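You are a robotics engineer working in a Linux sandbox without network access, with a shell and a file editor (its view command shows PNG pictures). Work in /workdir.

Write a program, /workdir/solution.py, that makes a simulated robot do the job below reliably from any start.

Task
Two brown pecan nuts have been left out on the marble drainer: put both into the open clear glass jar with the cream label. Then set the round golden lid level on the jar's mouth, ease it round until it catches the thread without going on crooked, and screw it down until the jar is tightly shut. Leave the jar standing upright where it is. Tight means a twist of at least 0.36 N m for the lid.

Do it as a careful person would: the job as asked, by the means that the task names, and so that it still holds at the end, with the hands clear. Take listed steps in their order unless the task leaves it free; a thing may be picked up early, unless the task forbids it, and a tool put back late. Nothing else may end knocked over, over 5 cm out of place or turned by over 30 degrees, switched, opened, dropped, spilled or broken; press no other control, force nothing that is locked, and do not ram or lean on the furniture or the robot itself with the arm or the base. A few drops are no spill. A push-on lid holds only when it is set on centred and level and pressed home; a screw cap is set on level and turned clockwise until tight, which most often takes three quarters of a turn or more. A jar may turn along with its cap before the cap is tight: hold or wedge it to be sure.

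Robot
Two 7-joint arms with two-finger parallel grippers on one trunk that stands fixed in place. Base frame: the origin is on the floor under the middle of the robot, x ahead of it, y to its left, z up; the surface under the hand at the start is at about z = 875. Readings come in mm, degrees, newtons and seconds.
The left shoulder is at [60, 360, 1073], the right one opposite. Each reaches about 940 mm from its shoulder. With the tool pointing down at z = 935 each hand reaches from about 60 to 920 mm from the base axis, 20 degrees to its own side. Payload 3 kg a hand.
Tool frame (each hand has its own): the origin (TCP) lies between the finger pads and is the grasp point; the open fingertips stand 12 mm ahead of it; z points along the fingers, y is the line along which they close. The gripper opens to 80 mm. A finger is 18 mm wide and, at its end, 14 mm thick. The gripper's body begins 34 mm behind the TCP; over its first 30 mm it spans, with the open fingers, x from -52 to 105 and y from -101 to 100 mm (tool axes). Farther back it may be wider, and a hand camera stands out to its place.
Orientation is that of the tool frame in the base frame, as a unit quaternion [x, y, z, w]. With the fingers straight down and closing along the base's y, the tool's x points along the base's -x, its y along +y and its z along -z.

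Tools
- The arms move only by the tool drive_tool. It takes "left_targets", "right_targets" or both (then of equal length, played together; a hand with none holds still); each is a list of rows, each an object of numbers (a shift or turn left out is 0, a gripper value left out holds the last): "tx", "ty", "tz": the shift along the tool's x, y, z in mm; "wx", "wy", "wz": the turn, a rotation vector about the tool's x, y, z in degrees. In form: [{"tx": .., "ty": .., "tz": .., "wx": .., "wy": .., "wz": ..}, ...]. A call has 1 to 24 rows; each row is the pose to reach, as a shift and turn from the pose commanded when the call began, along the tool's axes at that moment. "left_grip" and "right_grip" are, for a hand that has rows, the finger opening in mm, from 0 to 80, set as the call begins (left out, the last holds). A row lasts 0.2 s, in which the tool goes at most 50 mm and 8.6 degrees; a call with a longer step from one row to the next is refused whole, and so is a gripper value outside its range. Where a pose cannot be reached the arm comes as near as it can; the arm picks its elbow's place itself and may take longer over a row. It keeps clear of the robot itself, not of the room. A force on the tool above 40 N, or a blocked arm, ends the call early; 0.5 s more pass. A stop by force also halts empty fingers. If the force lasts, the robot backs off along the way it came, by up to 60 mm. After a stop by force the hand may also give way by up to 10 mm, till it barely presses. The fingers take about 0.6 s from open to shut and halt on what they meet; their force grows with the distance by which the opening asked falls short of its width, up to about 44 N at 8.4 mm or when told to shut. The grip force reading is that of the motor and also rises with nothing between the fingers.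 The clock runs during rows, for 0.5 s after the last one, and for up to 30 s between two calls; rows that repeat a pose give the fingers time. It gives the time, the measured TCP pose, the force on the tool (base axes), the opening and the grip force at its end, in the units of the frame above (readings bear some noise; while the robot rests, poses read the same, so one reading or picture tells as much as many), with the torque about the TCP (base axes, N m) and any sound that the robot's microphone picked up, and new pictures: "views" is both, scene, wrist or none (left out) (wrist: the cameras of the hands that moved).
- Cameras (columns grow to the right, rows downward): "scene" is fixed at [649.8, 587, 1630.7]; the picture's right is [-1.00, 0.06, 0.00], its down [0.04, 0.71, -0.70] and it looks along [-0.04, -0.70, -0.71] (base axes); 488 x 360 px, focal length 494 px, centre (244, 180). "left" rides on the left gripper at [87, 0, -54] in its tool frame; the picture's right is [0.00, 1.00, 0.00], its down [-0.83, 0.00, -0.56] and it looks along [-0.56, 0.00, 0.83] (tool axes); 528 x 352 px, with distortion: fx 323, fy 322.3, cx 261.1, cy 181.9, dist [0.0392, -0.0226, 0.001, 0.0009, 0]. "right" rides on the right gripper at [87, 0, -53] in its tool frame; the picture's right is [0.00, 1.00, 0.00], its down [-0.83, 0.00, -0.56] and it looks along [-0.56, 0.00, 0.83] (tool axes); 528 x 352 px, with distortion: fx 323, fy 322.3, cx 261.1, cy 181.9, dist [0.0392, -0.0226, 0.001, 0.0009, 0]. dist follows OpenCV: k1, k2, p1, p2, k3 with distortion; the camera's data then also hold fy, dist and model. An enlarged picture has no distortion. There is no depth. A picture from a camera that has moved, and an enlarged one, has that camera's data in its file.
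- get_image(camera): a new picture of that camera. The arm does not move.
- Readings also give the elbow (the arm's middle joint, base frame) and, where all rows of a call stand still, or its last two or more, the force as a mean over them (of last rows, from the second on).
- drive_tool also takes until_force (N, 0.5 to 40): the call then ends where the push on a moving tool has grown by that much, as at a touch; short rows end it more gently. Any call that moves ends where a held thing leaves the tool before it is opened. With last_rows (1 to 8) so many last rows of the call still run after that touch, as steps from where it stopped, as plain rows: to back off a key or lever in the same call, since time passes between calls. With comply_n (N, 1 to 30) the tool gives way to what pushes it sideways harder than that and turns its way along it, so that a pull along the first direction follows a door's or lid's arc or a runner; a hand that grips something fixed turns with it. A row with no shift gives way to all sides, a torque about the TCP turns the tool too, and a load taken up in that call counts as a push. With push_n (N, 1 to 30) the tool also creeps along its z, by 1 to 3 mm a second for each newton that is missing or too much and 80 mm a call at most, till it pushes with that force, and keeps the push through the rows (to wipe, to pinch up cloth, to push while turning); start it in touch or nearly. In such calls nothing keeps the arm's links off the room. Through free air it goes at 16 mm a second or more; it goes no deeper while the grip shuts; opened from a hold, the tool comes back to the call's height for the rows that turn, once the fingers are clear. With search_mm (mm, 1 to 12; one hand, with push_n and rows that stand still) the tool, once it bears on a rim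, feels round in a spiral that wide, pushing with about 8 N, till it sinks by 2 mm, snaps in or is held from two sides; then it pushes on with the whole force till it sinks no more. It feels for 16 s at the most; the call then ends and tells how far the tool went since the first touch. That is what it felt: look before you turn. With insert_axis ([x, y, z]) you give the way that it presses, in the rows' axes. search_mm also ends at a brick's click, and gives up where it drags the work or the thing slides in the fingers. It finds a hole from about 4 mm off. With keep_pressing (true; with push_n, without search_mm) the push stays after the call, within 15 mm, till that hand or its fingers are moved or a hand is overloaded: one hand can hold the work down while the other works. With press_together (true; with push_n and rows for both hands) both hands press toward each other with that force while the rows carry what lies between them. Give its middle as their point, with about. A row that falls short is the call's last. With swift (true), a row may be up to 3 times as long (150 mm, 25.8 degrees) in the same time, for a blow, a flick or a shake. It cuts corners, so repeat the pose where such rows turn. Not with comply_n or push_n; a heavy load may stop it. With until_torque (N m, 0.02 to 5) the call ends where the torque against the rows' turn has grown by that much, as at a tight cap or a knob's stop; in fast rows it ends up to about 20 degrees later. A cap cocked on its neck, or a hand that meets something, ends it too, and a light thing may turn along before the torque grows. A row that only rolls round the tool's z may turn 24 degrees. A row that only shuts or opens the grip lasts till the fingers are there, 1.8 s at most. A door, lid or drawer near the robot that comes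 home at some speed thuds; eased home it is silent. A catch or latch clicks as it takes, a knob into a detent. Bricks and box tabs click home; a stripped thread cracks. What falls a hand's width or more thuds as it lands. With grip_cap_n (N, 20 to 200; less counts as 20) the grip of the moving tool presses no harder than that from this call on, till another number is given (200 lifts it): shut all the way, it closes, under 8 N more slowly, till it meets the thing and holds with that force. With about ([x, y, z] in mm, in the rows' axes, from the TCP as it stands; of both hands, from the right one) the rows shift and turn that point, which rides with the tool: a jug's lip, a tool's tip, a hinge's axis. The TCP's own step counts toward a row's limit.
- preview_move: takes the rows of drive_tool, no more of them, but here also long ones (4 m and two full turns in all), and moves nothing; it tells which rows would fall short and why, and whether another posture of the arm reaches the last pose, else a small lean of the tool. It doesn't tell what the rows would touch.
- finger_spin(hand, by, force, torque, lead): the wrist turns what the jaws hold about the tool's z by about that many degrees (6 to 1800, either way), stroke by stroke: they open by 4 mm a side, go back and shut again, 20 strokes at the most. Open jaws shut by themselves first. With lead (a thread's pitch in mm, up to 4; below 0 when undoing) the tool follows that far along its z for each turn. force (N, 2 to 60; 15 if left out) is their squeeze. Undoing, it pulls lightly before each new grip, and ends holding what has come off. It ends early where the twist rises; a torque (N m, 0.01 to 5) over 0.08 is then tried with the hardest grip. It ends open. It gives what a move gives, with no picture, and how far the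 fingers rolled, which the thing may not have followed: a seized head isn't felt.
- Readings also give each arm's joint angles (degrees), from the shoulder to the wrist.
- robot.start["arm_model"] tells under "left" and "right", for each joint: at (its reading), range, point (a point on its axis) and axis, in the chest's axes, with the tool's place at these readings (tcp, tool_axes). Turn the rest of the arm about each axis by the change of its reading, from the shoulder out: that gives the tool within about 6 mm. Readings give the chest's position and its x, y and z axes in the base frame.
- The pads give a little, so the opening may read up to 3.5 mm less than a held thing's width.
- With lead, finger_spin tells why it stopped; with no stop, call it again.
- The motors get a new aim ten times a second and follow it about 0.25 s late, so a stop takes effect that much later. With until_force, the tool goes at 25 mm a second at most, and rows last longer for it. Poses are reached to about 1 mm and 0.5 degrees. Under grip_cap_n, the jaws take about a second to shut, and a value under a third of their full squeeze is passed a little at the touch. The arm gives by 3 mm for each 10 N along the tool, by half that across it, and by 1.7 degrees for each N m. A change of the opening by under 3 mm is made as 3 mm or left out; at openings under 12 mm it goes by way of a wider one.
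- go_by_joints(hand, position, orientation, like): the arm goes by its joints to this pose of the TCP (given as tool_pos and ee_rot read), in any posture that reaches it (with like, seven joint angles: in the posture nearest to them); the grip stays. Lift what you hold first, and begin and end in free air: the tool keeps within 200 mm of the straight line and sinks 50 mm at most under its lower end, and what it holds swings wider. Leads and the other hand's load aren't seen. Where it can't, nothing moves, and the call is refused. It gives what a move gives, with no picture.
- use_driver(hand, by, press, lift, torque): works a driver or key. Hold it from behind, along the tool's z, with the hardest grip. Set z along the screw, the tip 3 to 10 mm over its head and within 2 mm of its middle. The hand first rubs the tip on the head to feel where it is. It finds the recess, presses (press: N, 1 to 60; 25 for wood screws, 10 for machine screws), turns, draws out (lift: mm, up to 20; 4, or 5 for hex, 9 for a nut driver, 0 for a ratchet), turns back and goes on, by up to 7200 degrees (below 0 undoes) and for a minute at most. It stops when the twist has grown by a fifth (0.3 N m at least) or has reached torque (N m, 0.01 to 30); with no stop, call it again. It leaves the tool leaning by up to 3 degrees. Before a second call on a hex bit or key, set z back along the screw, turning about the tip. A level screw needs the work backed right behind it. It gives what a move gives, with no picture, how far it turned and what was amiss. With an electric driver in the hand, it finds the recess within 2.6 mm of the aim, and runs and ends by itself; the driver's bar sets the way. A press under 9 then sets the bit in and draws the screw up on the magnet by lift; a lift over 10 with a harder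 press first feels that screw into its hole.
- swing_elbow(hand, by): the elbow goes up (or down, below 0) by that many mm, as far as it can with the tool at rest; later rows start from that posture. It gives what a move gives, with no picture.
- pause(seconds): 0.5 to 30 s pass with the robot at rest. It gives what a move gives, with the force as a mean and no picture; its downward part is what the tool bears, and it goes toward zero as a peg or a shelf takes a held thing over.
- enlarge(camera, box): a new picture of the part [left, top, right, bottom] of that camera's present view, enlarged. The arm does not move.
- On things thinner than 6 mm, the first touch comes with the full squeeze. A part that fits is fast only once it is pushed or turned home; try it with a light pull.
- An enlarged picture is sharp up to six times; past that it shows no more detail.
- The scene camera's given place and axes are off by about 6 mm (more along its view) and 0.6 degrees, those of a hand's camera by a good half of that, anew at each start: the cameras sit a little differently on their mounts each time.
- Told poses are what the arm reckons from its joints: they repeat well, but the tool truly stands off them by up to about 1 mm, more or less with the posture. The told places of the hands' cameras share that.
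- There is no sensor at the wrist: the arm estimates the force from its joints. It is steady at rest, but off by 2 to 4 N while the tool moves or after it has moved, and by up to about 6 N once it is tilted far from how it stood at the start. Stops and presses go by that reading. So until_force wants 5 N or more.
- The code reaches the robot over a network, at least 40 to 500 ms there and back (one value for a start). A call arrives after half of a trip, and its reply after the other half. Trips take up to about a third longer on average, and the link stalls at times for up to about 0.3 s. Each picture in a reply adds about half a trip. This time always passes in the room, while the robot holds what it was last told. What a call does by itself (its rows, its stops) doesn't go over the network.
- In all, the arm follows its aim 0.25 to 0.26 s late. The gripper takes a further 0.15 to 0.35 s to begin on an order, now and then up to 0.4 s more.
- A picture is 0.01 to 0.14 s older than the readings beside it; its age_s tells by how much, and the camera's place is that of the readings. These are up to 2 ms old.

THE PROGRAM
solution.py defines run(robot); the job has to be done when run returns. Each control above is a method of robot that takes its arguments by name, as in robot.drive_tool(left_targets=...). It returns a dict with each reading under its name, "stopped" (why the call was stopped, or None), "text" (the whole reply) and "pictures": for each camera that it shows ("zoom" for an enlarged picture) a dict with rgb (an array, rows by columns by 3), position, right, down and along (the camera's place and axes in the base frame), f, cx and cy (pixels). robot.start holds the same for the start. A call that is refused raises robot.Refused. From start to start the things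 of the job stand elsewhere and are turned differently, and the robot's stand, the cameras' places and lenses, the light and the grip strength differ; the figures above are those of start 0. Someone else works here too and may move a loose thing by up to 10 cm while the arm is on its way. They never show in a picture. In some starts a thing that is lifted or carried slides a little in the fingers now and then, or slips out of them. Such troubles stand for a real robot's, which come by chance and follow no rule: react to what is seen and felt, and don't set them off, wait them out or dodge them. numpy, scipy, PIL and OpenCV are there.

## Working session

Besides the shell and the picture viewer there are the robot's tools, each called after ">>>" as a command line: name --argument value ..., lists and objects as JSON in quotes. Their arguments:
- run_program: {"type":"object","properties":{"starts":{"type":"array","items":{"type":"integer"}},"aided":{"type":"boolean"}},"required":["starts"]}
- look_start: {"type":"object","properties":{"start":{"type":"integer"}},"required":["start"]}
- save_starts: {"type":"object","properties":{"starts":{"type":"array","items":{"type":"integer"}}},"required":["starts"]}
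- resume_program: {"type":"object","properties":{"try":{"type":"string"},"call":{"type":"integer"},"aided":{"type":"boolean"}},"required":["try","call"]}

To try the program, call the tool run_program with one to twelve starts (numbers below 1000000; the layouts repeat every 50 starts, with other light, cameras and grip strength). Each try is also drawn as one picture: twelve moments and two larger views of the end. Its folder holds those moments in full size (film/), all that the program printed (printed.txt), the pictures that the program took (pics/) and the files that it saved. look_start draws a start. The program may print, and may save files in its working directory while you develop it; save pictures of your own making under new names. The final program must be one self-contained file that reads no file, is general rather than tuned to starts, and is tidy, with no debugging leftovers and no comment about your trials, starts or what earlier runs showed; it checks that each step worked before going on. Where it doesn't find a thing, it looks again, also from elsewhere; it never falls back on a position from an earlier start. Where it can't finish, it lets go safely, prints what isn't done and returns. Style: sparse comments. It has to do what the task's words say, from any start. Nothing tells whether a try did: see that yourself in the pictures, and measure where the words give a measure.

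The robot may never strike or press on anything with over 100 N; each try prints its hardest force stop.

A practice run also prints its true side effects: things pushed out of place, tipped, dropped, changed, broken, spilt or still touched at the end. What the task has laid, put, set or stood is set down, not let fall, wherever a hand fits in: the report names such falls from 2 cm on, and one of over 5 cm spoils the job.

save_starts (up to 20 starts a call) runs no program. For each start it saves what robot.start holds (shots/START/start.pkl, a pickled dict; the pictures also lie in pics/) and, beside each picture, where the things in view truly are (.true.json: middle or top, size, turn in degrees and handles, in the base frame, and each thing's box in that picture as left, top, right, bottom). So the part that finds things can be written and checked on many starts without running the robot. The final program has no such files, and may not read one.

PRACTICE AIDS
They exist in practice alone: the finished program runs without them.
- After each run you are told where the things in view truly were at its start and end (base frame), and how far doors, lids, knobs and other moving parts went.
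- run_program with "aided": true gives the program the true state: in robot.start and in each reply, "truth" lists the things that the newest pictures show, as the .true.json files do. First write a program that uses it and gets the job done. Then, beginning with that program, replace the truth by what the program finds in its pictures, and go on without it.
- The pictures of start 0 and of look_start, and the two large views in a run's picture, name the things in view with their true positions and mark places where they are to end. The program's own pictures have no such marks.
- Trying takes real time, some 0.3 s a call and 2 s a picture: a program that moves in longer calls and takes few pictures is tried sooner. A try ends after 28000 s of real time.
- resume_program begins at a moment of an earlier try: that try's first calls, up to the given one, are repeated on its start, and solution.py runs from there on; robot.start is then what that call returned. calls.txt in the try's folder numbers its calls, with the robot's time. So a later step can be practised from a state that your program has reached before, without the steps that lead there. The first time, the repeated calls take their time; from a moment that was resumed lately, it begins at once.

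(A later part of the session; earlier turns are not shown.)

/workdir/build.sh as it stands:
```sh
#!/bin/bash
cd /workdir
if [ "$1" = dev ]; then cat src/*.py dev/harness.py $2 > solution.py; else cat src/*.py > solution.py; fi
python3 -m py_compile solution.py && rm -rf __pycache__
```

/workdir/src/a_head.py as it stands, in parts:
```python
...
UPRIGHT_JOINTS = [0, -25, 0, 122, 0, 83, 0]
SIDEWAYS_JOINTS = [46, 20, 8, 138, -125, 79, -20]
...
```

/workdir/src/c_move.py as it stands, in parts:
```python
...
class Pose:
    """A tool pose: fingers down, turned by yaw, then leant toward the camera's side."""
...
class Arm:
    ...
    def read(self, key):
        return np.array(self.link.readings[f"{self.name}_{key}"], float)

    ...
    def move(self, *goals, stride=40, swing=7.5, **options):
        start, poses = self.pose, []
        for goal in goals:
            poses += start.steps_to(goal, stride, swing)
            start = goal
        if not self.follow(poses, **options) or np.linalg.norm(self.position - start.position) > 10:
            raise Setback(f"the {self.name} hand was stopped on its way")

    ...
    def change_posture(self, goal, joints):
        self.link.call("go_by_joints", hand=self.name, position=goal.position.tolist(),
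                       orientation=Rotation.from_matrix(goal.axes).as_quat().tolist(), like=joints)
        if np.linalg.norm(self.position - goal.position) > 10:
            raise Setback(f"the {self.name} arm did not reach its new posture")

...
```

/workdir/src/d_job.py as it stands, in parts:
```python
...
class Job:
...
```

>>> run_program --starts '[32,33,34,35,36,37,38,39,40,41,42,43]'

```text
start 32: the program ran to its end; ended at 285 s after 142 calls; force stops 0; side effects: none; picture: runs/043_start32/film.png
truly, at the start (base frame, mm): pecan nut middle [608.0, -140.0, 887.0], turned 80.0 degrees; biscuit jar middle [525.0, 88.0, 929.0], turned -90.0 degrees; pecan nut middle [585.0, 185.0, 887.0], turned 1.0 degrees; dish sponge middle [798.0, 185.0, 913.0]; sink tap middle [744.0, -512.0, 1176.0], turned to 0.0 degrees (shut 0.0, open 120.0); sponge caddy middle [805.0, 175.0, 896.0], turned -86.0 degrees; dish soap bottle middle [854.0, 71.0, 967.0], turned -80.0 degrees; back right pan grate middle [685.0, 539.0, 886.0], turned -90.0 degrees; lid middle [650.0, -20.0, 882.0], turned -90.0 degrees; back right burner cap middle [685.0, 539.0, 887.0], turned -90.0 degrees
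truly, at the end (base frame, mm): pecan nut middle [522.0, 96.0, 890.0], turned 107.0 degrees; biscuit jar middle [532.0, 87.0, 929.0], turned -96.0 degrees; pecan nut middle [551.0, 86.0, 899.0], turned -106.0 degrees; lid middle [532.0, 87.0, 979.0], turned 1.0 degrees; spare wall tap middle [789.0, 56.0, 1162.0], turned to 0.0 degrees (shut 0.0, open 120.0); dish sponge middle [798.0, 185.0, 913.0]; sponge caddy middle [805.0, 175.0, 896.0], turned -86.0 degrees; dish soap bottle middle [854.0, 71.0, 967.0], turned -80.0 degrees; blue sink cloth middle [805.0, -67.0, 877.0], its own corners [[766.0, 68.0, 876.0], [746.0, -190.0, 876.0], [750.0, -191.0, 878.0], [776.0, 65.0, 881.0]], 51% lying open
truly, parts that move: sink tap turns from 0 (shut) to 120 (open) degrees: 0 at the start, 0 to 0 on the way, 0 at the end; oven lamp switch turns from 0 (shut) to 30 (open) degrees: -0 at the start, -0 to -0 on the way, -0 at the end; spare wall tap turns from 0 (shut) to 120 (open) degrees: 0 at the start, 0 to 0 on the way, 0 at the end
Both nuts are in the jar and its lid is tight.

start 33: the program ran to its end; ended at 270 s after 148 calls; force stops 0; side effects: none; picture: runs/043_start33/film.png
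truly, at the start (base frame, mm): pecan nut middle [554.0, -150.0, 887.0], turned -68.0 degrees; biscuit jar middle [478.0, 72.0, 930.0], turned 7.0 degrees; pecan nut middle [659.0, 228.0, 887.0], turned 137.0 degrees; spare wall tap middle [789.0, 56.0, 1162.0], turned to 0.0 degrees (shut 0.0, open 120.0); lid middle [650.0, -20.0, 882.0], turned -90.0 degrees
truly, at the end (base frame, mm): pecan nut middle [494.0, 84.0, 890.0], turned -63.0 degrees; biscuit jar middle [481.0, 71.0, 929.0], turned 8.0 degrees; pecan nut middle [471.0, 71.0, 890.0], turned 125.0 degrees; lid middle [481.0, 71.0, 979.0], turned 7.0 degrees; spare wall tap middle [789.0, 56.0, 1162.0], turned to 0.0 degrees (shut 0.0, open 120.0); dish sponge middle [798.0, 185.0, 913.0]
truly, parts that move: spare wall tap turns from 0 (shut) to 120 (open) degrees: 0 at the start, 0 to 0 on the way, 0 at the end; oven lamp switch turns from 0 (shut) to 30 (open) degrees: -0 at the start, -0 to -0 on the way, -0 at the end
Both nuts are in the jar and its lid is tight.

start 34: the program ran to its end; ended at 280 s after 148 calls; force stops 0; side effects: none; picture: runs/043_start34/film.png
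truly, at the start (base frame, mm): pecan nut middle [624.0, -193.0, 887.0], turned 47.0 degrees; biscuit jar middle [444.0, -7.0, 929.0], turned -63.0 degrees; pecan nut middle [536.0, 34.0, 887.0], turned 22.0 degrees; spare wall tap middle [739.0, 6.0, 1162.0], turned to 0.0 degrees (shut 0.0, open 120.0); dish sponge middle [748.0, 135.0, 913.0]; blue sink cloth middle [755.0, -117.0, 877.0], its own corners [[716.0, 18.0, 876.0], [696.0, -240.0, 876.0], [700.0, -241.0, 878.0], [726.0, 15.0, 881.0]], 51% lying open; lid middle [600.0, -70.0, 882.0], turned -90.0 degrees; sponge caddy middle [755.0, 125.0, 896.0], turned -86.0 degrees; dish soap bottle middle [804.0, 21.0, 967.0], turned -80.0 degrees
truly, at the end (base frame, mm): pecan nut middle [437.0, -10.0, 890.0], turned -165.0 degrees; biscuit jar middle [446.0, -6.0, 929.0], turned -63.0 degrees; pecan nut middle [453.0, 14.0, 890.0], turned -20.0 degrees; lid middle [446.0, -6.0, 979.0], turned 1.0 degrees; sink tap middle [694.0, -562.0, 1176.0], turned to 0.0 degrees (shut 0.0, open 120.0); spare wall tap middle [739.0, 6.0, 1162.0], turned to 0.0 degrees (shut 0.0, open 120.0); dish sponge middle [748.0, 135.0, 913.0]; blue sink cloth middle [755.0, -117.0, 877.0], its own corners [[716.0, 18.0, 876.0], [696.0, -240.0, 876.0], [700.0, -241.0, 878.0], [726.0, 15.0, 881.0]], 51% lying open; sponge caddy middle [755.0, 125.0, 896.0], turned -86.0 degrees
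truly, parts that move: spare wall tap turns from 0 (shut) to 120 (open) degrees: 0 at the start, 0 to 0 on the way, 0 at the end; oven lamp switch turns from 0 (shut) to 30 (open) degrees: -0 at the start, -0 to -0 on the way, -0 at the end; glass stove lid turns from 0 (shut) to 93 (open) degrees: -0 at the start, -0 to -0 on the way, -0 at the end; sink tap turns from 0 (shut) to 120 (open) degrees: 0 at the start, 0 to 0 on the way, 0 at the end
Both nuts are in the jar and its lid is tight.

start 35: the program ran to its end; ended at 313 s after 156 calls; force stops 0; side effects: none; picture: runs/043_start35/film.png
truly, at the start (base frame, mm): pecan nut middle [692.0, -274.0, 887.0], turned 35.0 degrees; biscuit jar middle [555.0, -124.0, 929.0], turned 74.0 degrees; pecan nut middle [692.0, 147.0, 887.0], turned -143.0 degrees; spare wall tap middle [839.0, 6.0, 1162.0], turned to 0.0 degrees (shut 0.0, open 120.0); lid middle [700.0, -70.0, 882.0], turned -90.0 degrees
truly, at the end (base frame, mm): pecan nut middle [564.0, -134.0, 890.0], turned 24.0 degrees; biscuit jar middle [561.0, -125.0, 929.0], turned 72.0 degrees; pecan nut middle [553.0, -111.0, 890.0], turned -150.0 degrees; lid middle [561.0, -125.0, 979.0], turned -1.0 degrees; spare wall tap middle [839.0, 6.0, 1162.0], turned to 0.0 degrees (shut 0.0, open 120.0); blue sink cloth middle [855.0, -117.0, 877.0], its own corners [[816.0, 18.0, 876.0], [796.0, -240.0, 876.0], [800.0, -241.0, 878.0], [826.0, 15.0, 881.0]], 51% lying open
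truly, parts that move: spare wall tap turns from 0 (shut) to 120 (open) degrees: 0 at the start, 0 to 0 on the way, 0 at the end; front right burner knob turns from 0 (shut) to 160 (open) degrees: 0 at the start, 0 to 0 on the way, 0 at the end; back right burner knob turns from 0 (shut) to 160 (open) degrees: 0 at the start, 0 to 0 on the way, 0 at the end; oven knob turns from 0 (shut) to 170 (open) degrees: 0 at the start, 0 to 0 on the way, 0 at the end; back left burner knob turns from 0 (shut) to 160 (open) degrees: 0 at the start, 0 to 0 on the way, 0 at the end; oven lamp switch turns from 0 (shut) to 30 (open) degrees: -0 at the start, -0 to -0 on the way, -0 at the end
Both nuts are in the jar and its lid is tight.

start 36: the program ran to its end; ended at 299 s after 159 calls; force stops 0; side effects: none; picture: runs/043_start36/film.png
truly, at the start (base frame, mm): pecan nut middle [646.0, -137.0, 887.0], turned -141.0 degrees; biscuit jar middle [479.0, 67.0, 930.0], turned 5.0 degrees; pecan nut middle [698.0, 207.0, 887.0], turned 162.0 degrees; dish sponge middle [798.0, 185.0, 913.0]; sponge caddy middle [805.0, 175.0, 896.0], turned -86.0 degrees; front right pan grate middle [465.0, 539.0, 886.0], turned -90.0 degrees; lid middle [650.0, -20.0, 882.0], turned -90.0 degrees; front right burner cap middle [465.0, 539.0, 887.0], turned -90.0 degrees; back right pan grate middle [685.0, 539.0, 886.0], turned -90.0 degrees; back right burner cap middle [685.0, 539.0, 887.0], turned -90.0 degrees
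truly, at the end (base frame, mm): pecan nut middle [498.0, 67.0, 893.0], turned 11.0 degrees; biscuit jar middle [483.0, 66.0, 929.0], turned -3.0 degrees; pecan nut middle [473.0, 51.0, 890.0], turned 144.0 degrees; lid middle [483.0, 66.0, 979.0], turned -8.0 degrees; front right burner knob middle [320.0, 497.0, 878.0], turned to 0.0 degrees (shut 0.0, open 160.0); front right pan grate middle [465.0, 539.0, 886.0], turned -90.0 degrees; back right burner knob middle [320.0, 582.0, 878.0], turned to 0.0 degrees (shut 0.0, open 160.0); front right burner cap middle [465.0, 539.0, 887.0], turned -90.0 degrees; oven knob middle [320.0, 665.0, 878.0], turned to 0.0 degrees (shut 0.0, open 170.0); spare wall tap middle [789.0, 56.0, 1162.0], turned to 0.0 degrees (shut 0.0, open 120.0); dish sponge middle [798.0, 185.0, 913.0]; back left burner knob middle [320.0, 747.0, 878.0], turned to 0.0 degrees (shut 0.0, open 160.0)
truly, parts that move: front right burner knob turns from 0 (shut) to 160 (open) degrees: 0 at the start, 0 to 0 on the way, 0 at the end; back right burner knob turns from 0 (shut) to 160 (open) degrees: 0 at the start, 0 to 0 on the way, 0 at the end; oven knob turns from 0 (shut) to 170 (open) degrees: 0 at the start, 0 to 0 on the way, 0 at the end; oven lamp switch turns from 0 (shut) to 30 (open) degrees: -0 at the start, -0 to -0 on the way, -0 at the end; spare wall tap turns from 0 (shut) to 120 (open) degrees: 0 at the start, 0 to 0 on the way, 0 at the end; back left burner knob turns from 0 (shut) to 160 (open) degrees: 0 at the start, 0 to 0 on the way, 0 at the end
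Both nuts are in the jar and its lid is tight.

start 37: the program ran to its end; ended at 365 s after 183 calls; force stops 0; side effects: none; picture: runs/043_start37/film.png
truly, at the start (base frame, mm): pecan nut middle [680.0, -118.0, 887.0], turned 148.0 degrees; biscuit jar middle [563.0, 112.0, 929.0], turned -115.0 degrees; pecan nut middle [656.0, 189.0, 887.0], turned -28.0 degrees; spare wall tap middle [839.0, 56.0, 1162.0], turned to 0.0 degrees (shut 0.0, open 120.0); front right pan grate middle [515.0, 539.0, 886.0], turned -90.0 degrees; front right burner cap middle [515.0, 539.0, 887.0], turned -90.0 degrees; front right burner knob middle [370.0, 497.0, 878.0], turned to 0.0 degrees (shut 0.0, open 160.0)
truly, at the end (base frame, mm): pecan nut middle [561.0, 113.0, 911.0], turned 147.0 degrees; biscuit jar middle [563.0, 114.0, 929.0], turned -111.0 degrees; pecan nut middle [563.0, 109.0, 890.0], turned -25.0 degrees; lid middle [563.0, 114.0, 979.0], turned 5.0 degrees; back right burner knob middle [370.0, 582.0, 878.0], turned to 0.0 degrees (shut 0.0, open 160.0); front right pan grate middle [515.0, 539.0, 886.0], turned -90.0 degrees; front right burner cap middle [515.0, 539.0, 887.0], turned -90.0 degrees; spare wall tap middle [839.0, 56.0, 1162.0], turned to 0.0 degrees (shut 0.0, open 120.0); oven knob middle [370.0, 665.0, 878.0], turned to 0.0 degrees (shut 0.0, open 170.0); dish sponge middle [848.0, 185.0, 913.0]; sponge caddy middle [855.0, 175.0, 896.0], turned -86.0 degrees; dish soap bottle middle [904.0, 71.0, 967.0], turned -80.0 degrees; back left burner knob middle [370.0, 747.0, 878.0], turned to 0.0 degrees (shut 0.0, open 160.0)
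truly, parts that move: spare wall tap turns from 0 (shut) to 120 (open) degrees: 0 at the start, 0 to 0 on the way, 0 at the end; front right burner knob turns from 0 (shut) to 160 (open) degrees: 0 at the start, 0 to 0 on the way, 0 at the end; back right burner knob turns from 0 (shut) to 160 (open) degrees: 0 at the start, 0 to 0 on the way, 0 at the end; oven knob turns from 0 (shut) to 170 (open) degrees: 0 at the start, 0 to 0 on the way, 0 at the end; back left burner knob turns from 0 (shut) to 160 (open) degrees: 0 at the start, 0 to 0 on the way, 0 at the end; oven lamp switch turns from 0 (shut) to 30 (open) degrees: -0 at the start, -0 to -0 on the way, -0 at the end
While screwing the lid tight: go_by_joints was refused: it found no way there; nothing moved.
While screwing the lid tight: go_by_joints was refused: it found no way there; nothing moved.
Both nuts are in the jar and its lid is tight.

start 38: the program ran to its end; ended at 358 s after 168 calls; force stops 0; side effects: none; picture: runs/043_start38/film.png
truly, at the start (base frame, mm): pecan nut middle [566.0, -187.0, 887.0], turned 45.0 degrees; biscuit jar middle [541.0, -45.0, 929.0], turned -130.0 degrees; pecan nut middle [644.0, 177.0, 887.0], turned -134.0 degrees; spare wall tap middle [789.0, 56.0, 1162.0], turned to 0.0 degrees (shut 0.0, open 120.0); dish sponge middle [798.0, 185.0, 913.0]; sponge caddy middle [805.0, 175.0, 896.0], turned -86.0 degrees
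truly, at the end (base frame, mm): pecan nut middle [542.0, -50.0, 890.0], turned 46.0 degrees; biscuit jar middle [539.0, -46.0, 929.0], turned -133.0 degrees; pecan nut middle [541.0, -49.0, 911.0], turned -138.0 degrees; lid middle [539.0, -46.0, 979.0], turned -4.0 degrees; blue sink cloth middle [805.0, -66.0, 877.0], its own corners [[766.0, 69.0, 876.0], [746.0, -190.0, 876.0], [750.0, -191.0, 878.0], [776.0, 65.0, 881.0]], 51% lying open; dish soap bottle middle [854.0, 71.0, 967.0], turned -80.0 degrees; dish sponge middle [798.0, 185.0, 913.0]; sponge caddy middle [805.0, 175.0, 896.0], turned -86.0 degrees
truly, parts that move: spare wall tap turns from 0 (shut) to 120 (open) degrees: 0 at the start, 0 to 0 on the way, 0 at the end; front right burner knob turns from 0 (shut) to 160 (open) degrees: 0 at the start, 0 to 0 on the way, 0 at the end; back right burner knob turns from 0 (shut) to 160 (open) degrees: 0 at the start, 0 to 0 on the way, 0 at the end; oven knob turns from 0 (shut) to 170 (open) degrees: 0 at the start, 0 to 0 on the way, 0 at the end; back left burner knob turns from 0 (shut) to 160 (open) degrees: 0 at the start, 0 to 0 on the way, 0 at the end; oven lamp switch turns from 0 (shut) to 30 (open) degrees: -0 at the start, -0 to -0 on the way, -0 at the end
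Both nuts are in the jar and its lid is tight.

start 39: the program ran to its end; ended at 271 s after 147 calls; force stops 0; side effects: none; picture: runs/043_start39/film.png
truly, at the start (base frame, mm): pecan nut middle [567.0, -90.0, 887.0], turned 30.0 degrees; biscuit jar middle [484.0, -1.0, 929.0], turned -112.0 degrees; pecan nut middle [507.0, 181.0, 887.0], turned 61.0 degrees; spare wall tap middle [789.0, 6.0, 1162.0], turned to 0.0 degrees (shut 0.0, open 120.0); dish sponge middle [798.0, 135.0, 913.0]; back right pan grate middle [685.0, 489.0, 886.0], turned -90.0 degrees; front right pan grate middle [465.0, 489.0, 886.0], turned -90.0 degrees; lid middle [650.0, -70.0, 882.0], turned -90.0 degrees; back right burner cap middle [685.0, 489.0, 887.0], turned -90.0 degrees; front right burner cap middle [465.0, 489.0, 887.0], turned -90.0 degrees
truly, at the end (base frame, mm): pecan nut middle [490.0, 6.0, 890.0], turned 36.0 degrees; biscuit jar middle [485.0, -2.0, 929.0], turned -114.0 degrees; pecan nut middle [501.0, -17.0, 891.0], turned 36.0 degrees; lid middle [485.0, -2.0, 979.0], turned -1.0 degrees; spare wall tap middle [789.0, 6.0, 1162.0], turned to 0.0 degrees (shut 0.0, open 120.0); dish sponge middle [798.0, 135.0, 913.0]
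truly, parts that move: spare wall tap turns from 0 (shut) to 120 (open) degrees: 0 at the start, 0 to 0 on the way, 0 at the end; front right burner knob turns from 0 (shut) to 160 (open) degrees: 0 at the start, 0 to 0 on the way, 0 at the end; back right burner knob turns from 0 (shut) to 160 (open) degrees: 0 at the start, 0 to 0 on the way, 0 at the end; oven knob turns from 0 (shut) to 170 (open) degrees: 0 at the start, 0 to 0 on the way, 0 at the end; back left burner knob turns from 0 (shut) to 160 (open) degrees: 0 at the start, 0 to 0 on the way, 0 at the end; glass stove lid turns from 0 (shut) to 93 (open) degrees: -0 at the start, -0 to -0 on the way, -0 at the end; oven lamp switch turns from 0 (shut) to 30 (open) degrees: -0 at the start, -0 to -0 on the way, -0 at the end
Both nuts are in the jar and its lid is tight.

start 40: the program ran to its end; ended at 272 s after 135 calls; force stops 0; side effects: none; picture: runs/043_start40/film.png
truly, at the start (base frame, mm): pecan nut middle [573.0, -254.0, 887.0], turned -136.0 degrees; biscuit jar middle [556.0, -58.0, 929.0], turned 28.0 degrees; pecan nut middle [748.0, 78.0, 887.0], turned 57.0 degrees; sink tap middle [794.0, -512.0, 1176.0], turned to 0.0 degrees (shut 0.0, open 120.0); spare wall tap middle [839.0, 56.0, 1162.0], turned to 0.0 degrees (shut 0.0, open 120.0); dish sponge middle [848.0, 185.0, 913.0]; lid middle [700.0, -20.0, 882.0], turned -90.0 degrees; sponge caddy middle [855.0, 175.0, 896.0], turned -86.0 degrees; dish soap bottle middle [904.0, 71.0, 967.0], turned -80.0 degrees
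truly, at the end (base frame, mm): pecan nut middle [549.0, -48.0, 890.0], turned -124.0 degrees; biscuit jar middle [558.0, -58.0, 929.0], turned 27.0 degrees; pecan nut middle [568.0, -73.0, 890.0], turned 21.0 degrees; lid middle [558.0, -58.0, 979.0], turned 2.0 degrees; spare wall tap middle [839.0, 56.0, 1162.0], turned to 0.0 degrees (shut 0.0, open 120.0); blue sink cloth middle [855.0, -67.0, 877.0], its own corners [[816.0, 68.0, 876.0], [796.0, -190.0, 876.0], [800.0, -191.0, 878.0], [826.0, 65.0, 881.0]], 51% lying open
truly, parts that move: sink tap turns from 0 (shut) to 120 (open) degrees: 0 at the start, 0 to 0 on the way, 0 at the end; spare wall tap turns from 0 (shut) to 120 (open) degrees: 0 at the start, 0 to 0 on the way, 0 at the end; front right burner knob turns from 0 (shut) to 160 (open) degrees: 0 at the start, 0 to 0 on the way, 0 at the end; back right burner knob turns from 0 (shut) to 160 (open) degrees: 0 at the start, 0 to 0 on the way, 0 at the end; oven knob turns from 0 (shut) to 170 (open) degrees: 0 at the start, 0 to 0 on the way, 0 at the end; back left burner knob turns from 0 (shut) to 160 (open) degrees: 0 at the start, 0 to 0 on the way, 0 at the end
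Both nuts are in the jar and its lid is tight.

start 41: the program ran to its end; ended at 259 s after 134 calls; force stops 0; side effects: none; picture: runs/043_start41/film.png
truly, at the start (base frame, mm): pecan nut middle [669.0, -59.0, 887.0], turned 111.0 degrees; biscuit jar middle [455.0, -27.0, 929.0], turned -162.0 degrees; pecan nut middle [491.0, 190.0, 887.0], turned 15.0 degrees; spare wall tap middle [739.0, 56.0, 1162.0], turned to 0.0 degrees (shut 0.0, open 120.0); dish sponge middle [748.0, 185.0, 913.0]; lid middle [600.0, -20.0, 882.0], turned -90.0 degrees; sponge caddy middle [755.0, 175.0, 896.0], turned -86.0 degrees; dish soap bottle middle [804.0, 71.0, 967.0], turned -80.0 degrees
truly, at the end (base frame, mm): pecan nut middle [445.0, -30.0, 890.0], turned 113.0 degrees; biscuit jar middle [458.0, -26.0, 929.0], turned -163.0 degrees; pecan nut middle [463.0, -7.0, 890.0], turned -29.0 degrees; lid middle [458.0, -26.0, 979.0], turned 6.0 degrees; spare wall tap middle [739.0, 56.0, 1162.0], turned to 0.0 degrees (shut 0.0, open 120.0); blue sink cloth middle [755.0, -66.0, 877.0], its own corners [[716.0, 69.0, 876.0], [696.0, -190.0, 876.0], [700.0, -191.0, 878.0], [726.0, 65.0, 881.0]], 51% lying open
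truly, parts that move: spare wall tap turns from 0 (shut) to 120 (open) degrees: 0 at the start, 0 to 0 on the way, 0 at the end; front right burner knob turns from 0 (shut) to 160 (open) degrees: 0 at the start, 0 to 0 on the way, 0 at the end; back right burner knob turns from 0 (shut) to 160 (open) degrees: 0 at the start, 0 to 0 on the way, 0 at the end; oven knob turns from 0 (shut) to 170 (open) degrees: 0 at the start, 0 to 0 on the way, 0 at the end; glass stove lid turns from 0 (shut) to 93 (open) degrees: -0 at the start, -0 to -0 on the way, -0 at the end; back left burner knob turns from 0 (shut) to 160 (open) degrees: 0 at the start, 0 to 0 on the way, 0 at the end
Both nuts are in the jar and its lid is tight.

start 42: the program ran to its end; ended at 278 s after 160 calls; force stops 0; side effects: none; picture: runs/043_start42/film.png
truly, at the start (base frame, mm): pecan nut middle [512.0, -162.0, 887.0], turned 0.0 degrees; biscuit jar middle [487.0, 32.0, 929.0], turned 96.0 degrees; pecan nut middle [644.0, 101.0, 887.0], turned -89.0 degrees; spare wall tap middle [789.0, 56.0, 1162.0], turned to 0.0 degrees (shut 0.0, open 120.0)
truly, at the end (base frame, mm): pecan nut middle [502.0, 14.0, 890.0], turned 45.0 degrees; biscuit jar middle [492.0, 31.0, 929.0], turned 94.0 degrees; pecan nut middle [478.0, 33.0, 890.0], turned -110.0 degrees; lid middle [492.0, 31.0, 979.0], turned -18.0 degrees; front right burner knob middle [320.0, 497.0, 878.0], turned to 0.0 degrees (shut 0.0, open 160.0); front right pan grate middle [465.0, 539.0, 886.0], turned -90.0 degrees; back right burner knob middle [320.0, 582.0, 878.0], turned to 0.0 degrees (shut 0.0, open 160.0); front right burner cap middle [465.0, 539.0, 887.0], turned -90.0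 degrees; spare wall tap middle [789.0, 56.0, 1162.0], turned to 0.0 degrees (shut 0.0, open 120.0); oven knob middle [320.0, 665.0, 878.0], turned to 0.0 degrees (shut 0.0, open 170.0); dish sponge middle [798.0, 185.0, 913.0]; blue sink cloth middle [805.0, -67.0, 877.0], its own corners [[766.0, 68.0, 876.0], [746.0, -190.0, 876.0], [750.0, -191.0, 878.0], [776.0, 65.0, 881.0]], 51% lying open; back left burner knob middle [320.0, 747.0, 878.0], turned to 0.0 degrees (shut 0.0, open 160.0)
truly, parts that move: spare wall tap turns from 0 (shut) to 120 (open) degrees: 0 at the start, 0 to 0 on the way, 0 at the end; front right burner knob turns from 0 (shut) to 160 (open) degrees: 0 at the start, 0 to 0 on the way, 0 at the end; back right burner knob turns from 0 (shut) to 160 (open) degrees: 0 at the start, 0 to 0 on the way, 0 at the end; oven knob turns from 0 (shut) to 170 (open) degrees: 0 at the start, 0 to 0 on the way, 0 at the end; back left burner knob turns from 0 (shut) to 160 (open) degrees: 0 at the start, 0 to 0 on the way, 0 at the end; oven lamp switch turns from 0 (shut) to 30 (open) degrees: -0 at the start, -0 to -0 on the way, -0 at the end
Both nuts are in the jar and its lid is tight.

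start 43: the program ran to its end; ended at 315 s after 152 calls; force stops 0; side effects: none; picture: runs/043_start43/film.png
truly, at the start (base frame, mm): pecan nut middle [569.0, -238.0, 887.0], turned 104.0 degrees; biscuit jar middle [539.0, -138.0, 929.0], turned -159.0 degrees; pecan nut middle [670.0, 85.0, 887.0], turned -129.0 degrees; spare wall tap middle [839.0, 56.0, 1162.0], turned to 0.0 degrees (shut 0.0, open 120.0); lid middle [700.0, -20.0, 882.0], turned -90.0 degrees; dish sponge middle [848.0, 185.0, 913.0]; dish soap bottle middle [904.0, 71.0, 967.0], turned -80.0 degrees; sponge caddy middle [855.0, 175.0, 896.0], turned -86.0 degrees; sink tap middle [794.0, -512.0, 1176.0], turned to 0.0 degrees (shut 0.0, open 120.0)
truly, at the end (base frame, mm): pecan nut middle [551.0, -135.0, 890.0], turned 108.0 degrees; biscuit jar middle [543.0, -138.0, 929.0], turned -160.0 degrees; pecan nut middle [525.0, -138.0, 890.0], turned -72.0 degrees; lid middle [543.0, -138.0, 979.0], turned 1.0 degrees; spare wall tap middle [839.0, 56.0, 1162.0], turned to 0.0 degrees (shut 0.0, open 120.0); blue sink cloth middle [855.0, -66.0, 877.0], its own corners [[816.0, 69.0, 876.0], [796.0, -190.0, 876.0], [800.0, -191.0, 878.0], [826.0, 65.0, 881.0]], 51% lying open
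truly, parts that move: spare wall tap turns from 0 (shut) to 120 (open) degrees: 0 at the start, 0 to 0 on the way, 0 at the end; sink tap turns from 0 (shut) to 120 (open) degrees: 0 at the start, 0 to 0 on the way, 0 at the end
Both nuts are in the jar and its lid is tight.
```

View /workdir/runs/043_start37/film.png

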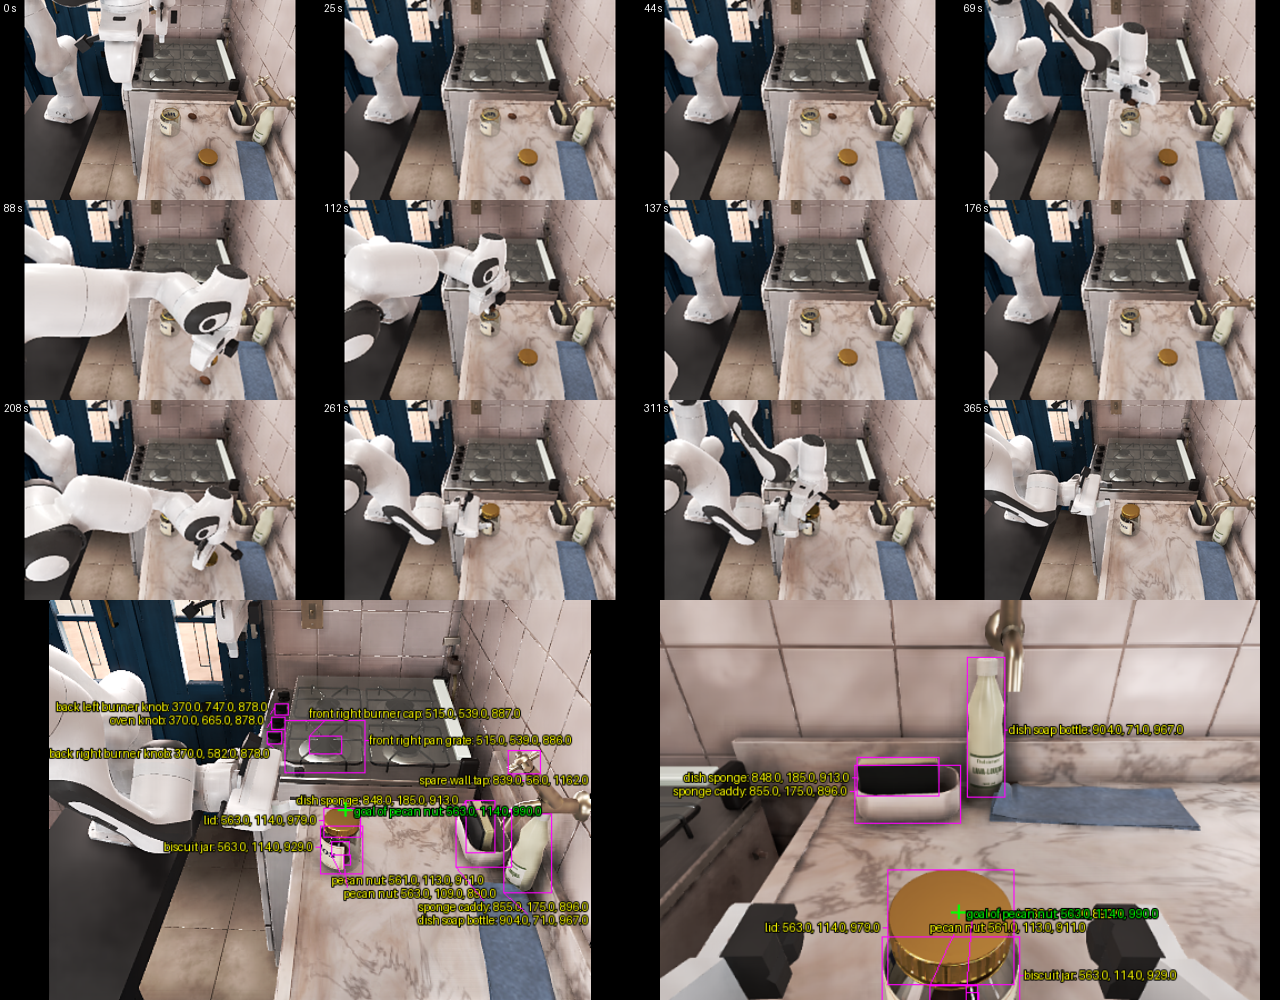

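```bash
cd /workdir; sed -n '85,125p' runs/043_start37/calls.txt | awk '{printf "%s:%s:%s ", $1, $2, substr($4,1,4)} END {print ""}'; grep -l "found no way" runs/*/log.txt runs/*/printed.txt; grep -h "change_posture" runs/04*/log.txt | cut -c1-120 | sort | awk 'NR%3==0' | head -30
```

```text
85:168.9:driv 86:172.2:driv 87:172.4:get_ 88:175.9:driv 89:181.0:driv 90:181.2:get_ 91:186.3:driv 92:191.9:driv 93:192.9:driv 94:193.1:get_ 95:196.4:driv 96:196.6:get_ 97:198.0:driv 98:202.5:driv 99:202.6:get_ 100:203.9:driv 101:205.0:driv 102:207.7:driv 103:210.2:driv 104:212.5:driv 105:214.8:driv 106:215.0:get_ 107:216.7:driv 108:218.5:driv 109:219.9:driv 110:221.8:driv 111:223.1:driv 112:225.4:driv 113:226.6:driv 114:226.8:get_ 115:231.7:driv 116:232.8:driv 117:236.7:go_b 118:238.4:driv 119:238.6:get_ 120:239.8:driv 121:240.9:driv 122:241.9:driv 123:247.0:driv 124:247.2:get_ 125:248.4:driv 
runs/036_start114/log.txt
runs/036_start114/printed.txt
runs/043_start37/printed.txt
   change_posture left [ 330.  440. 1200.] [-18. -51.   1. 142.   1.  88. -18.]
   change_posture left [ 330.  440. 1200.] [-18. -51.   1. 143.   1.  88. -18.]
   change_posture left [ 330.  440. 1200.] [-18. -51.   1. 143.   1.  88. -18.]
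   change_posture left [ 330.  440. 1200.] [-19. -51.   1. 143.   1.  88. -18.]
   change_posture left [ 438.   30. 1170.] [  55.  -21.    3.  150. -114.   67.  -45.]
   change_posture left [ 464.  -23. 1170.] [  56.  -10.    3.  139. -113.   68.  -45.]
   change_posture right [ 330. -440. 1199.] [-18. -51.   1. 143.   1.  88. -18.]
   change_posture right [ 330. -440. 1200.] [-18. -51.   1. 143.   1.  88. -18.]
   change_posture right [ 330. -440. 1200.] [-18. -51.   1. 143.   1.  88. -18.]
   change_posture right [ 376.  -36. 1170.] [  64.  -28.    4.  156. -106.   73.  -48.]
   change_posture right [ 428.    3. 1170.] [  59.  -16.    3.  146. -110.   70.  -46.]
   change_posture right [ 473.   46. 1170.] [  55.   -6.    4.  135. -112.   68.  -46.]
```

```bash
cd /workdir; grep -n -B6 -A6 "found no way" runs/036_start114/log.txt | cut -c1-170; cat > dev/e25.py <<'EOF'

_main = run
def body(robot):
    job = Job(robot)
    seed = int(abs(robot.start['left_tool_pos'][0] * 10 + robot.start['right_tool_pos'][1] * 70))
    arm = job.arms[seed % 2]
    spot = lambda a: Pose(np.array([330.0, 440.0 * a.side, 1200.0]))
    for a in job.arms:
        a.move(spot(a))
    for x, y, z in ((475, -35, 1170), (485, -80, 1170), (400, -60, 1170), (475, 45, 1170), (475, -35, 1210), (440, 120, 1170)):
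        text = ''
        for k in range(4):
            pose = Pose(np.array([x, y * arm.side, z], float), -180 * arm.side, -93)
            try:
                arm.change_posture(pose, SIDEWAYS_JOINTS)
            except Setback as e:
                text += 'x'; continue
            text += 'o'; q = arm.read('joint angles').round()
            for _ in range(8):
                try:
                    arm.change_posture(spot(arm), UPRIGHT_JOINTS); break
                except Setback as e:
                    text += '!'
        print('Goal', arm.name, x, y, z, text, q if 'o' in text else '')
def run(robot): _main(robot, body)
EOF
./build.sh dev dev/e25.py
```

```text
68-   follow hook True [ 0.5 -0.2 -0. ] [ 0.9  0.3 -0.3] lid(565,128,992 y-92 t13) bis(566,128,929 y164 t0)
69-   follow hook True [ 0.2  0.8 -0.3] [0.5 0.5 0.9] lid(568,128,986 y-92 t0) bis(566,128,929 y164 t0)
70-   #143 t=278.9 drive_tool ['stopped in row 4 (left hand): the force on the tool changed by as much as was asked; the commanded pose now li']
71-   follow hook False [-1.   0.6 -9.5] [-0.2  2.1 -0.1] lid(568,128,982 y-92 t0) bis(568,128,929 y164 t0)
72-   hook_on True [567.  128.1 989.9] lean -0 lid(568,128,982 y-92 t0) bis(568,128,929 y164 t0)
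73-   #146 fit in check_lid cap[-0.3  0.9  0. ](0.93) moved [ 2.2  0.5 -0.1] tilt [-0.1  0.3]
74:While screwing the lid tight: go_by_joints was refused: it found no way there; nothing moved.
75-   change_posture right [ 477.   50. 1170.] [  45.   -6.   14.  134. -112.   67.  -46.]
76-   #150 fit in check_lid cap[-2.   0.4 -0.9](0.79) moved [-1.7 -0.6 -1.1] tilt [0.2 0.3]
77-   #152 fit in check_lid cap[-2.2  0.3 -0.2](0.90) moved [-0.2 -0.1 -0.4] tilt [0.5 0.3]
78-   #154 fit in check_lid cap[-1.3 -0.  -0.6](0.93) moved [ 0.9 -0.3 -0.8] tilt [0.2 0.1]
79-   shut right [559.4 128.6 955.2] 77.0 39.4
80-   #160 fit in check_lid cap[-0.7  1.2  0.2](0.94) moved [ 0.6  1.2 -0. ] tilt [ 0.2 -0.1]
```

>>> run_program --starts '[37,87,137,14,64,114]' --aided true

```text
start 37: the program ran to its end; ended at 178 s after 50 calls; force stops 0; side effects: none; picture: runs/044_start37/film.png
truly, at the start (base frame, mm): pecan nut middle [680.0, -118.0, 887.0], turned 148.0 degrees; biscuit jar middle [563.0, 112.0, 929.0], turned -115.0 degrees; pecan nut middle [656.0, 189.0, 887.0], turned -28.0 degrees; spare wall tap middle [839.0, 56.0, 1162.0], turned to 0.0 degrees (shut 0.0, open 120.0); front right pan grate middle [515.0, 539.0, 886.0], turned -90.0 degrees; front right burner cap middle [515.0, 539.0, 887.0], turned -90.0 degrees; front right burner knob middle [370.0, 497.0, 878.0], turned to 0.0 degrees (shut 0.0, open 160.0)
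truly, at the end (base frame, mm): pecan nut middle [680.0, -118.0, 887.0], turned 148.0 degrees; biscuit jar middle [563.0, 112.0, 929.0], turned -115.0 degrees; pecan nut middle [656.0, 189.0, 887.0], turned -28.0 degrees; front right burner knob middle [370.0, 497.0, 878.0], turned to 0.0 degrees (shut 0.0, open 160.0); back right burner knob middle [370.0, 582.0, 878.0], turned to 0.0 degrees (shut 0.0, open 160.0); front right pan grate middle [515.0, 539.0, 886.0], turned -90.0 degrees; front right burner cap middle [515.0, 539.0, 887.0], turned -90.0 degrees; oven knob middle [370.0, 665.0, 878.0], turned to 0.0 degrees (shut 0.0, open 170.0); back left burner knob middle [370.0, 747.0, 878.0], turned to 0.0 degrees (shut 0.0, open 160.0)
truly, parts that move: spare wall tap turns from 0 (shut) to 120 (open) degrees: 0 at the start, 0 to 0 on the way, 0 at the end; front right burner knob turns from 0 (shut) to 160 (open) degrees: 0 at the start, 0 to 0 on the way, 0 at the end; back right burner knob turns from 0 (shut) to 160 (open) degrees: 0 at the start, 0 to 0 on the way, 0 at the end; oven knob turns from 0 (shut) to 170 (open) degrees: 0 at the start, 0 to 0 on the way, 0 at the end; back left burner knob turns from 0 (shut) to 160 (open) degrees: 0 at the start, 0 to 0 on the way, 0 at the end
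Goal right 475 -35 1170 oooo [  54.   -8.    4.  137. -113.   68.  -45.]
Goal right 485 -80 1170 oooo [  53.   -0.    7.  128. -112.   69.  -47.]
Goal right 400 -60 1170 oooo [  61.  -10.    9.  139. -105.   76.  -48.]
Goal right 475 45 1170 oooo [  53.  -19.   -2.  148. -119.   63.  -43.]
Goal right 475 -35 1210 oooo [  56.  -11.    2.  135. -112.   65.  -51.]
Goal right 440 120 1170 oooo [  40.  -35.    6.  160. -121.   55.  -42.]
seat tries 0 cpu 0.3 wall 327

start 87: the program ran to its end; ended at 168 s after 49 calls; force stops 0; side effects: none; picture: runs/044_start87/film.png
truly, at the start (base frame, mm): pecan nut middle [680.0, -118.0, 887.0], turned 148.0 degrees; biscuit jar middle [563.0, 112.0, 929.0], turned -115.0 degrees; pecan nut middle [656.0, 189.0, 887.0], turned -28.0 degrees; spare wall tap middle [839.0, 56.0, 1162.0], turned to 0.0 degrees (shut 0.0, open 120.0); lid middle [700.0, -20.0, 882.0], turned -90.0 degrees
truly, at the end (base frame, mm): pecan nut middle [680.0, -118.0, 887.0], turned 148.0 degrees; biscuit jar middle [563.0, 112.0, 929.0], turned -115.0 degrees; pecan nut middle [656.0, 189.0, 887.0], turned -28.0 degrees; front right pan grate middle [515.0, 539.0, 886.0], turned -90.0 degrees; front right burner cap middle [515.0, 539.0, 887.0], turned -90.0 degrees
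truly, parts that move: spare wall tap turns from 0 (shut) to 120 (open) degrees: 0 at the start, 0 to 0 on the way, 0 at the end
Goal right 475 -35 1170 oooo [  55.   -8.    3.  136. -113.   68.  -46.]
Goal right 485 -80 1170 oooo [  52.   -0.    8.  128. -112.   69.  -47.]
Goal right 400 -60 1170 oooo [  61.  -10.    9.  139. -105.   75.  -48.]
Goal right 475 45 1170 oooo [  53.  -19.   -1.  148. -119.   63.  -43.]
Goal right 475 -35 1210 ooxo [  55.  -11.    3.  135. -112.   65.  -50.]
Goal right 440 120 1170 oooo [  40.  -35.    6.  160. -121.   56.  -42.]
seat tries 0 cpu 0.3 wall 320

start 137: the program ran to its end; ended at 182 s after 50 calls; force stops 0; side effects: none; picture: runs/044_start137/film.png
truly, at the start (base frame, mm): pecan nut middle [680.0, -118.0, 887.0], turned 148.0 degrees; biscuit jar middle [563.0, 112.0, 929.0], turned -115.0 degrees; pecan nut middle [656.0, 189.0, 887.0], turned -28.0 degrees; sink tap middle [794.0, -512.0, 1176.0], turned to 0.0 degrees (shut 0.0, open 120.0); spare wall tap middle [839.0, 56.0, 1162.0], turned to 0.0 degrees (shut 0.0, open 120.0); lid middle [700.0, -20.0, 882.0], turned -90.0 degrees; front right pan grate middle [515.0, 539.0, 886.0], turned -90.0 degrees; front right burner cap middle [515.0, 539.0, 887.0], turned -90.0 degrees; dish sponge middle [848.0, 185.0, 913.0]; blue sink cloth middle [855.0, -67.0, 877.0], its own corners [[816.0, 68.0, 876.0], [796.0, -190.0, 876.0], [800.0, -191.0, 878.0], [826.0, 65.0, 881.0]], 51% lying open; front right burner knob middle [370.0, 497.0, 878.0], turned to 0.0 degrees (shut 0.0, open 160.0); sponge caddy middle [855.0, 175.0, 896.0], turned -86.0 degrees
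truly, at the end (base frame, mm): pecan nut middle [680.0, -118.0, 887.0], turned 148.0 degrees; biscuit jar middle [563.0, 112.0, 929.0], turned -115.0 degrees; pecan nut middle [656.0, 189.0, 887.0], turned -28.0 degrees; front right burner knob middle [370.0, 497.0, 878.0], turned to 0.0 degrees (shut 0.0, open 160.0); front right pan grate middle [515.0, 539.0, 886.0], turned -90.0 degrees; front right burner cap middle [515.0, 539.0, 887.0], turned -90.0 degrees
truly, parts that move: sink tap turns from 0 (shut) to 120 (open) degrees: 0 at the start, 0 to 0 on the way, 0 at the end; spare wall tap turns from 0 (shut) to 120 (open) degrees: 0 at the start, 0 to 0 on the way, 0 at the end; front right burner knob turns from 0 (shut) to 160 (open) degrees: 0 at the start, 0 to 0 on the way, 0 at the end
Goal left 475 -35 1170 oooo [  54.   -8.    4.  136. -113.   68.  -45.]
Goal left 485 -80 1170 oooo [  53.   -1.    8.  128. -112.   69.  -47.]
Goal left 400 -60 1170 oooo [  60.  -10.    9.  139. -105.   75.  -48.]
Goal left 475 45 1170 oooo [  52.  -19.   -1.  148. -119.   63.  -44.]
Goal left 475 -35 1210 oooo [  56.  -11.    2.  134. -111.   65.  -51.]
Goal left 440 120 1170 oooo [  40.  -35.    6.  160. -121.   55.  -42.]
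seat tries 0 cpu 0.3 wall 344

start 14: the program ran to its end; ended at 175 s after 50 calls; force stops 0; side effects: none; picture: runs/044_start14/film.png
truly, at the start (base frame, mm): pecan nut middle [697.0, -77.0, 887.0], turned 45.0 degrees; biscuit jar middle [566.0, 128.0, 929.0], turned 165.0 degrees; pecan nut middle [640.0, 269.0, 887.0], turned -120.0 degrees; spare wall tap middle [789.0, 106.0, 1162.0], turned to 0.0 degrees (shut 0.0, open 120.0); front right pan grate middle [465.0, 589.0, 886.0], turned -90.0 degrees; lid middle [650.0, 30.0, 882.0], turned -90.0 degrees; front right burner cap middle [465.0, 589.0, 887.0], turned -90.0 degrees; front right burner knob middle [320.0, 547.0, 878.0], turned to 0.0 degrees (shut 0.0, open 160.0)
truly, at the end (base frame, mm): pecan nut middle [697.0, -77.0, 887.0], turned 45.0 degrees; biscuit jar middle [566.0, 128.0, 929.0], turned 165.0 degrees; pecan nut middle [640.0, 269.0, 887.0], turned -120.0 degrees; front right pan grate middle [465.0, 589.0, 886.0], turned -90.0 degrees; front right burner cap middle [465.0, 589.0, 887.0], turned -90.0 degrees
truly, parts that move: spare wall tap turns from 0 (shut) to 120 (open) degrees: 0 at the start, 0 to 0 on the way, 0 at the end; front right burner knob turns from 0 (shut) to 160 (open) degrees: 0 at the start, 0 to 0 on the way, 0 at the end; back right burner knob turns from 0 (shut) to 160 (open) degrees: 0 at the start, 0 to 0 on the way, 0 at the end; oven knob turns from 0 (shut) to 170 (open) degrees: 0 at the start, 0 to 0 on the way, 0 at the end
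Goal right 475 -35 1170 oooo [  55.   -8.    3.  137. -114.   68.  -45.]
Goal right 485 -80 1170 oooo [  55.   -0.    6.  128. -112.   69.  -47.]
Goal right 400 -60 1170 oooo [  61.  -10.    8.  139. -105.   75.  -48.]
Goal right 475 45 1170 oooo [  53.  -19.   -2.  148. -119.   64.  -44.]
Goal right 475 -35 1210 oooo [  56.  -11.    2.  134. -112.   65.  -51.]
Goal right 440 120 1170 oooo [  40.  -35.    6.  160. -121.   56.  -42.]
seat tries 0 cpu 0.3 wall 306

start 64: the program ran to its end; ended at 166 s after 48 calls; force stops 0; side effects: none; picture: runs/044_start64/film.png
truly, at the start (base frame, mm): pecan nut middle [697.0, -77.0, 887.0], turned 45.0 degrees; biscuit jar middle [566.0, 128.0, 929.0], turned 164.0 degrees; pecan nut middle [640.0, 269.0, 887.0], turned -120.0 degrees; spare wall tap middle [789.0, 106.0, 1162.0], turned to 0.0 degrees (shut 0.0, open 120.0); front right pan grate middle [465.0, 589.0, 886.0], turned -90.0 degrees; back right pan grate middle [685.0, 589.0, 886.0], turned -90.0 degrees; back right burner cap middle [685.0, 589.0, 887.0], turned -90.0 degrees; dish sponge middle [798.0, 235.0, 913.0]; glass stove lid middle [627.0, 707.0, 918.0], turned to -0.0 degrees (shut 0.0, open 93.0)
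truly, at the end (base frame, mm): pecan nut middle [697.0, -77.0, 887.0], turned 45.0 degrees; biscuit jar middle [566.0, 128.0, 929.0], turned 164.0 degrees; pecan nut middle [640.0, 269.0, 887.0], turned -120.0 degrees; front right pan grate middle [465.0, 589.0, 886.0], turned -90.0 degrees
truly, parts that move: spare wall tap turns from 0 (shut) to 120 (open) degrees: 0 at the start, 0 to 0 on the way, 0 at the end; glass stove lid turns from 0 (shut) to 93 (open) degrees: -0 at the start, -0 to -0 on the way, -0 at the end
Goal right 475 -35 1170 oooo [  54.   -8.    4.  136. -113.   68.  -45.]
Goal right 485 -80 1170 xooo [  54.   -1.    6.  128. -112.   69.  -47.]
Goal right 400 -60 1170 oooo [  62.  -10.    8.  139. -105.   76.  -48.]
Goal right 475 45 1170 oooo [  53.  -19.   -2.  148. -119.   63.  -43.]
Goal right 475 -35 1210 oooo [  55.  -11.    3.  135. -112.   65.  -50.]
Goal right 440 120 1170 ooox [  40.  -35.    5.  160. -121.   55.  -42.]
seat tries 0 cpu 0.3 wall 291

start 114: the program ran to its end; ended at 175 s after 50 calls; force stops 0; side effects: none; picture: runs/044_start114/film.png
truly, at the start (base frame, mm): pecan nut middle [697.0, -77.0, 887.0], turned 45.0 degrees; biscuit jar middle [566.0, 128.0, 929.0], turned 165.0 degrees; pecan nut middle [640.0, 269.0, 887.0], turned -120.0 degrees; spare wall tap middle [789.0, 106.0, 1162.0], turned to 0.0 degrees (shut 0.0, open 120.0); lid middle [650.0, 30.0, 882.0], turned -90.0 degrees; dish sponge middle [798.0, 235.0, 913.0]; blue sink cloth middle [805.0, -16.0, 877.0], its own corners [[766.0, 119.0, 876.0], [746.0, -140.0, 876.0], [750.0, -141.0, 878.0], [776.0, 115.0, 881.0]], 51% lying open
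truly, at the end (base frame, mm): pecan nut middle [697.0, -77.0, 887.0], turned 45.0 degrees; biscuit jar middle [566.0, 128.0, 929.0], turned 165.0 degrees; pecan nut middle [640.0, 269.0, 887.0], turned -120.0 degrees; front right burner knob middle [320.0, 547.0, 878.0], turned to 0.0 degrees (shut 0.0, open 160.0); front right pan grate middle [465.0, 589.0, 886.0], turned -90.0 degrees; front right burner cap middle [465.0, 589.0, 887.0], turned -90.0 degrees; back right burner knob middle [320.0, 632.0, 878.0], turned to 0.0 degrees (shut 0.0, open 160.0); oven knob middle [320.0, 715.0, 878.0], turned to 0.0 degrees (shut 0.0, open 170.0)
truly, parts that move: spare wall tap turns from 0 (shut) to 120 (open) degrees: 0 at the start, 0 to 0 on the way, 0 at the end; front right burner knob turns from 0 (shut) to 160 (open) degrees: 0 at the start, 0 to 0 on the way, 0 at the end; back right burner knob turns from 0 (shut) to 160 (open) degrees: 0 at the start, 0 to 0 on the way, 0 at the end; oven knob turns from 0 (shut) to 170 (open) degrees: 0 at the start, 0 to 0 on the way, 0 at the end
Goal right 475 -35 1170 oooo [  55.   -8.    3.  136. -113.   68.  -46.]
Goal right 485 -80 1170 oooo [  53.   -1.    7.  128. -112.   69.  -47.]
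Goal right 400 -60 1170 oooo [  61.  -10.    8.  139. -105.   75.  -48.]
Goal right 475 45 1170 oooo [  53.  -19.   -2.  148. -119.   64.  -43.]
Goal right 475 -35 1210 oooo [  55.  -11.    2.  135. -112.   65.  -50.]
Goal right 440 120 1170 oooo [  40.  -35.    5.  160. -121.   55.  -42.]
seat tries 0 cpu 0.3 wall 327
```

```bash
cd /workdir; cat > dev/e26.py <<'EOF'

_main = run
def body(robot):
    job = Job(robot)
    for a in job.arms: print('Arm', a.name, a.position, a.read('joint angles'), round(a.pose.yaw))
    arm = job.arms[1]
    home, q0 = arm.pose, arm.read('joint angles').tolist()
    for x, y, z in ((473, -34, 1170), (473, 45, 1170), (420, -34, 1170)):
        text = ''
        for k in range(12):
            pose = Pose(np.array([x, y * arm.side, z], float), -180 * arm.side, -93)
            try:
                arm.change_posture(pose, SIDEWAYS_JOINTS)
            except Setback as e:
                text += 'x'; continue
            text += 'o'; q = arm.read('joint angles').round()
            for _ in range(8):
                try:
                    arm.change_posture(home, q0); break
                except Setback as e:
                    text += '!'
        print('Goal', arm.name, x, y, z, text, q if 'o' in text else '', arm.read('joint angles'))
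def run(robot): _main(robot, body)
EOF
./build.sh dev dev/e26.py
```

```text
(no output)
```

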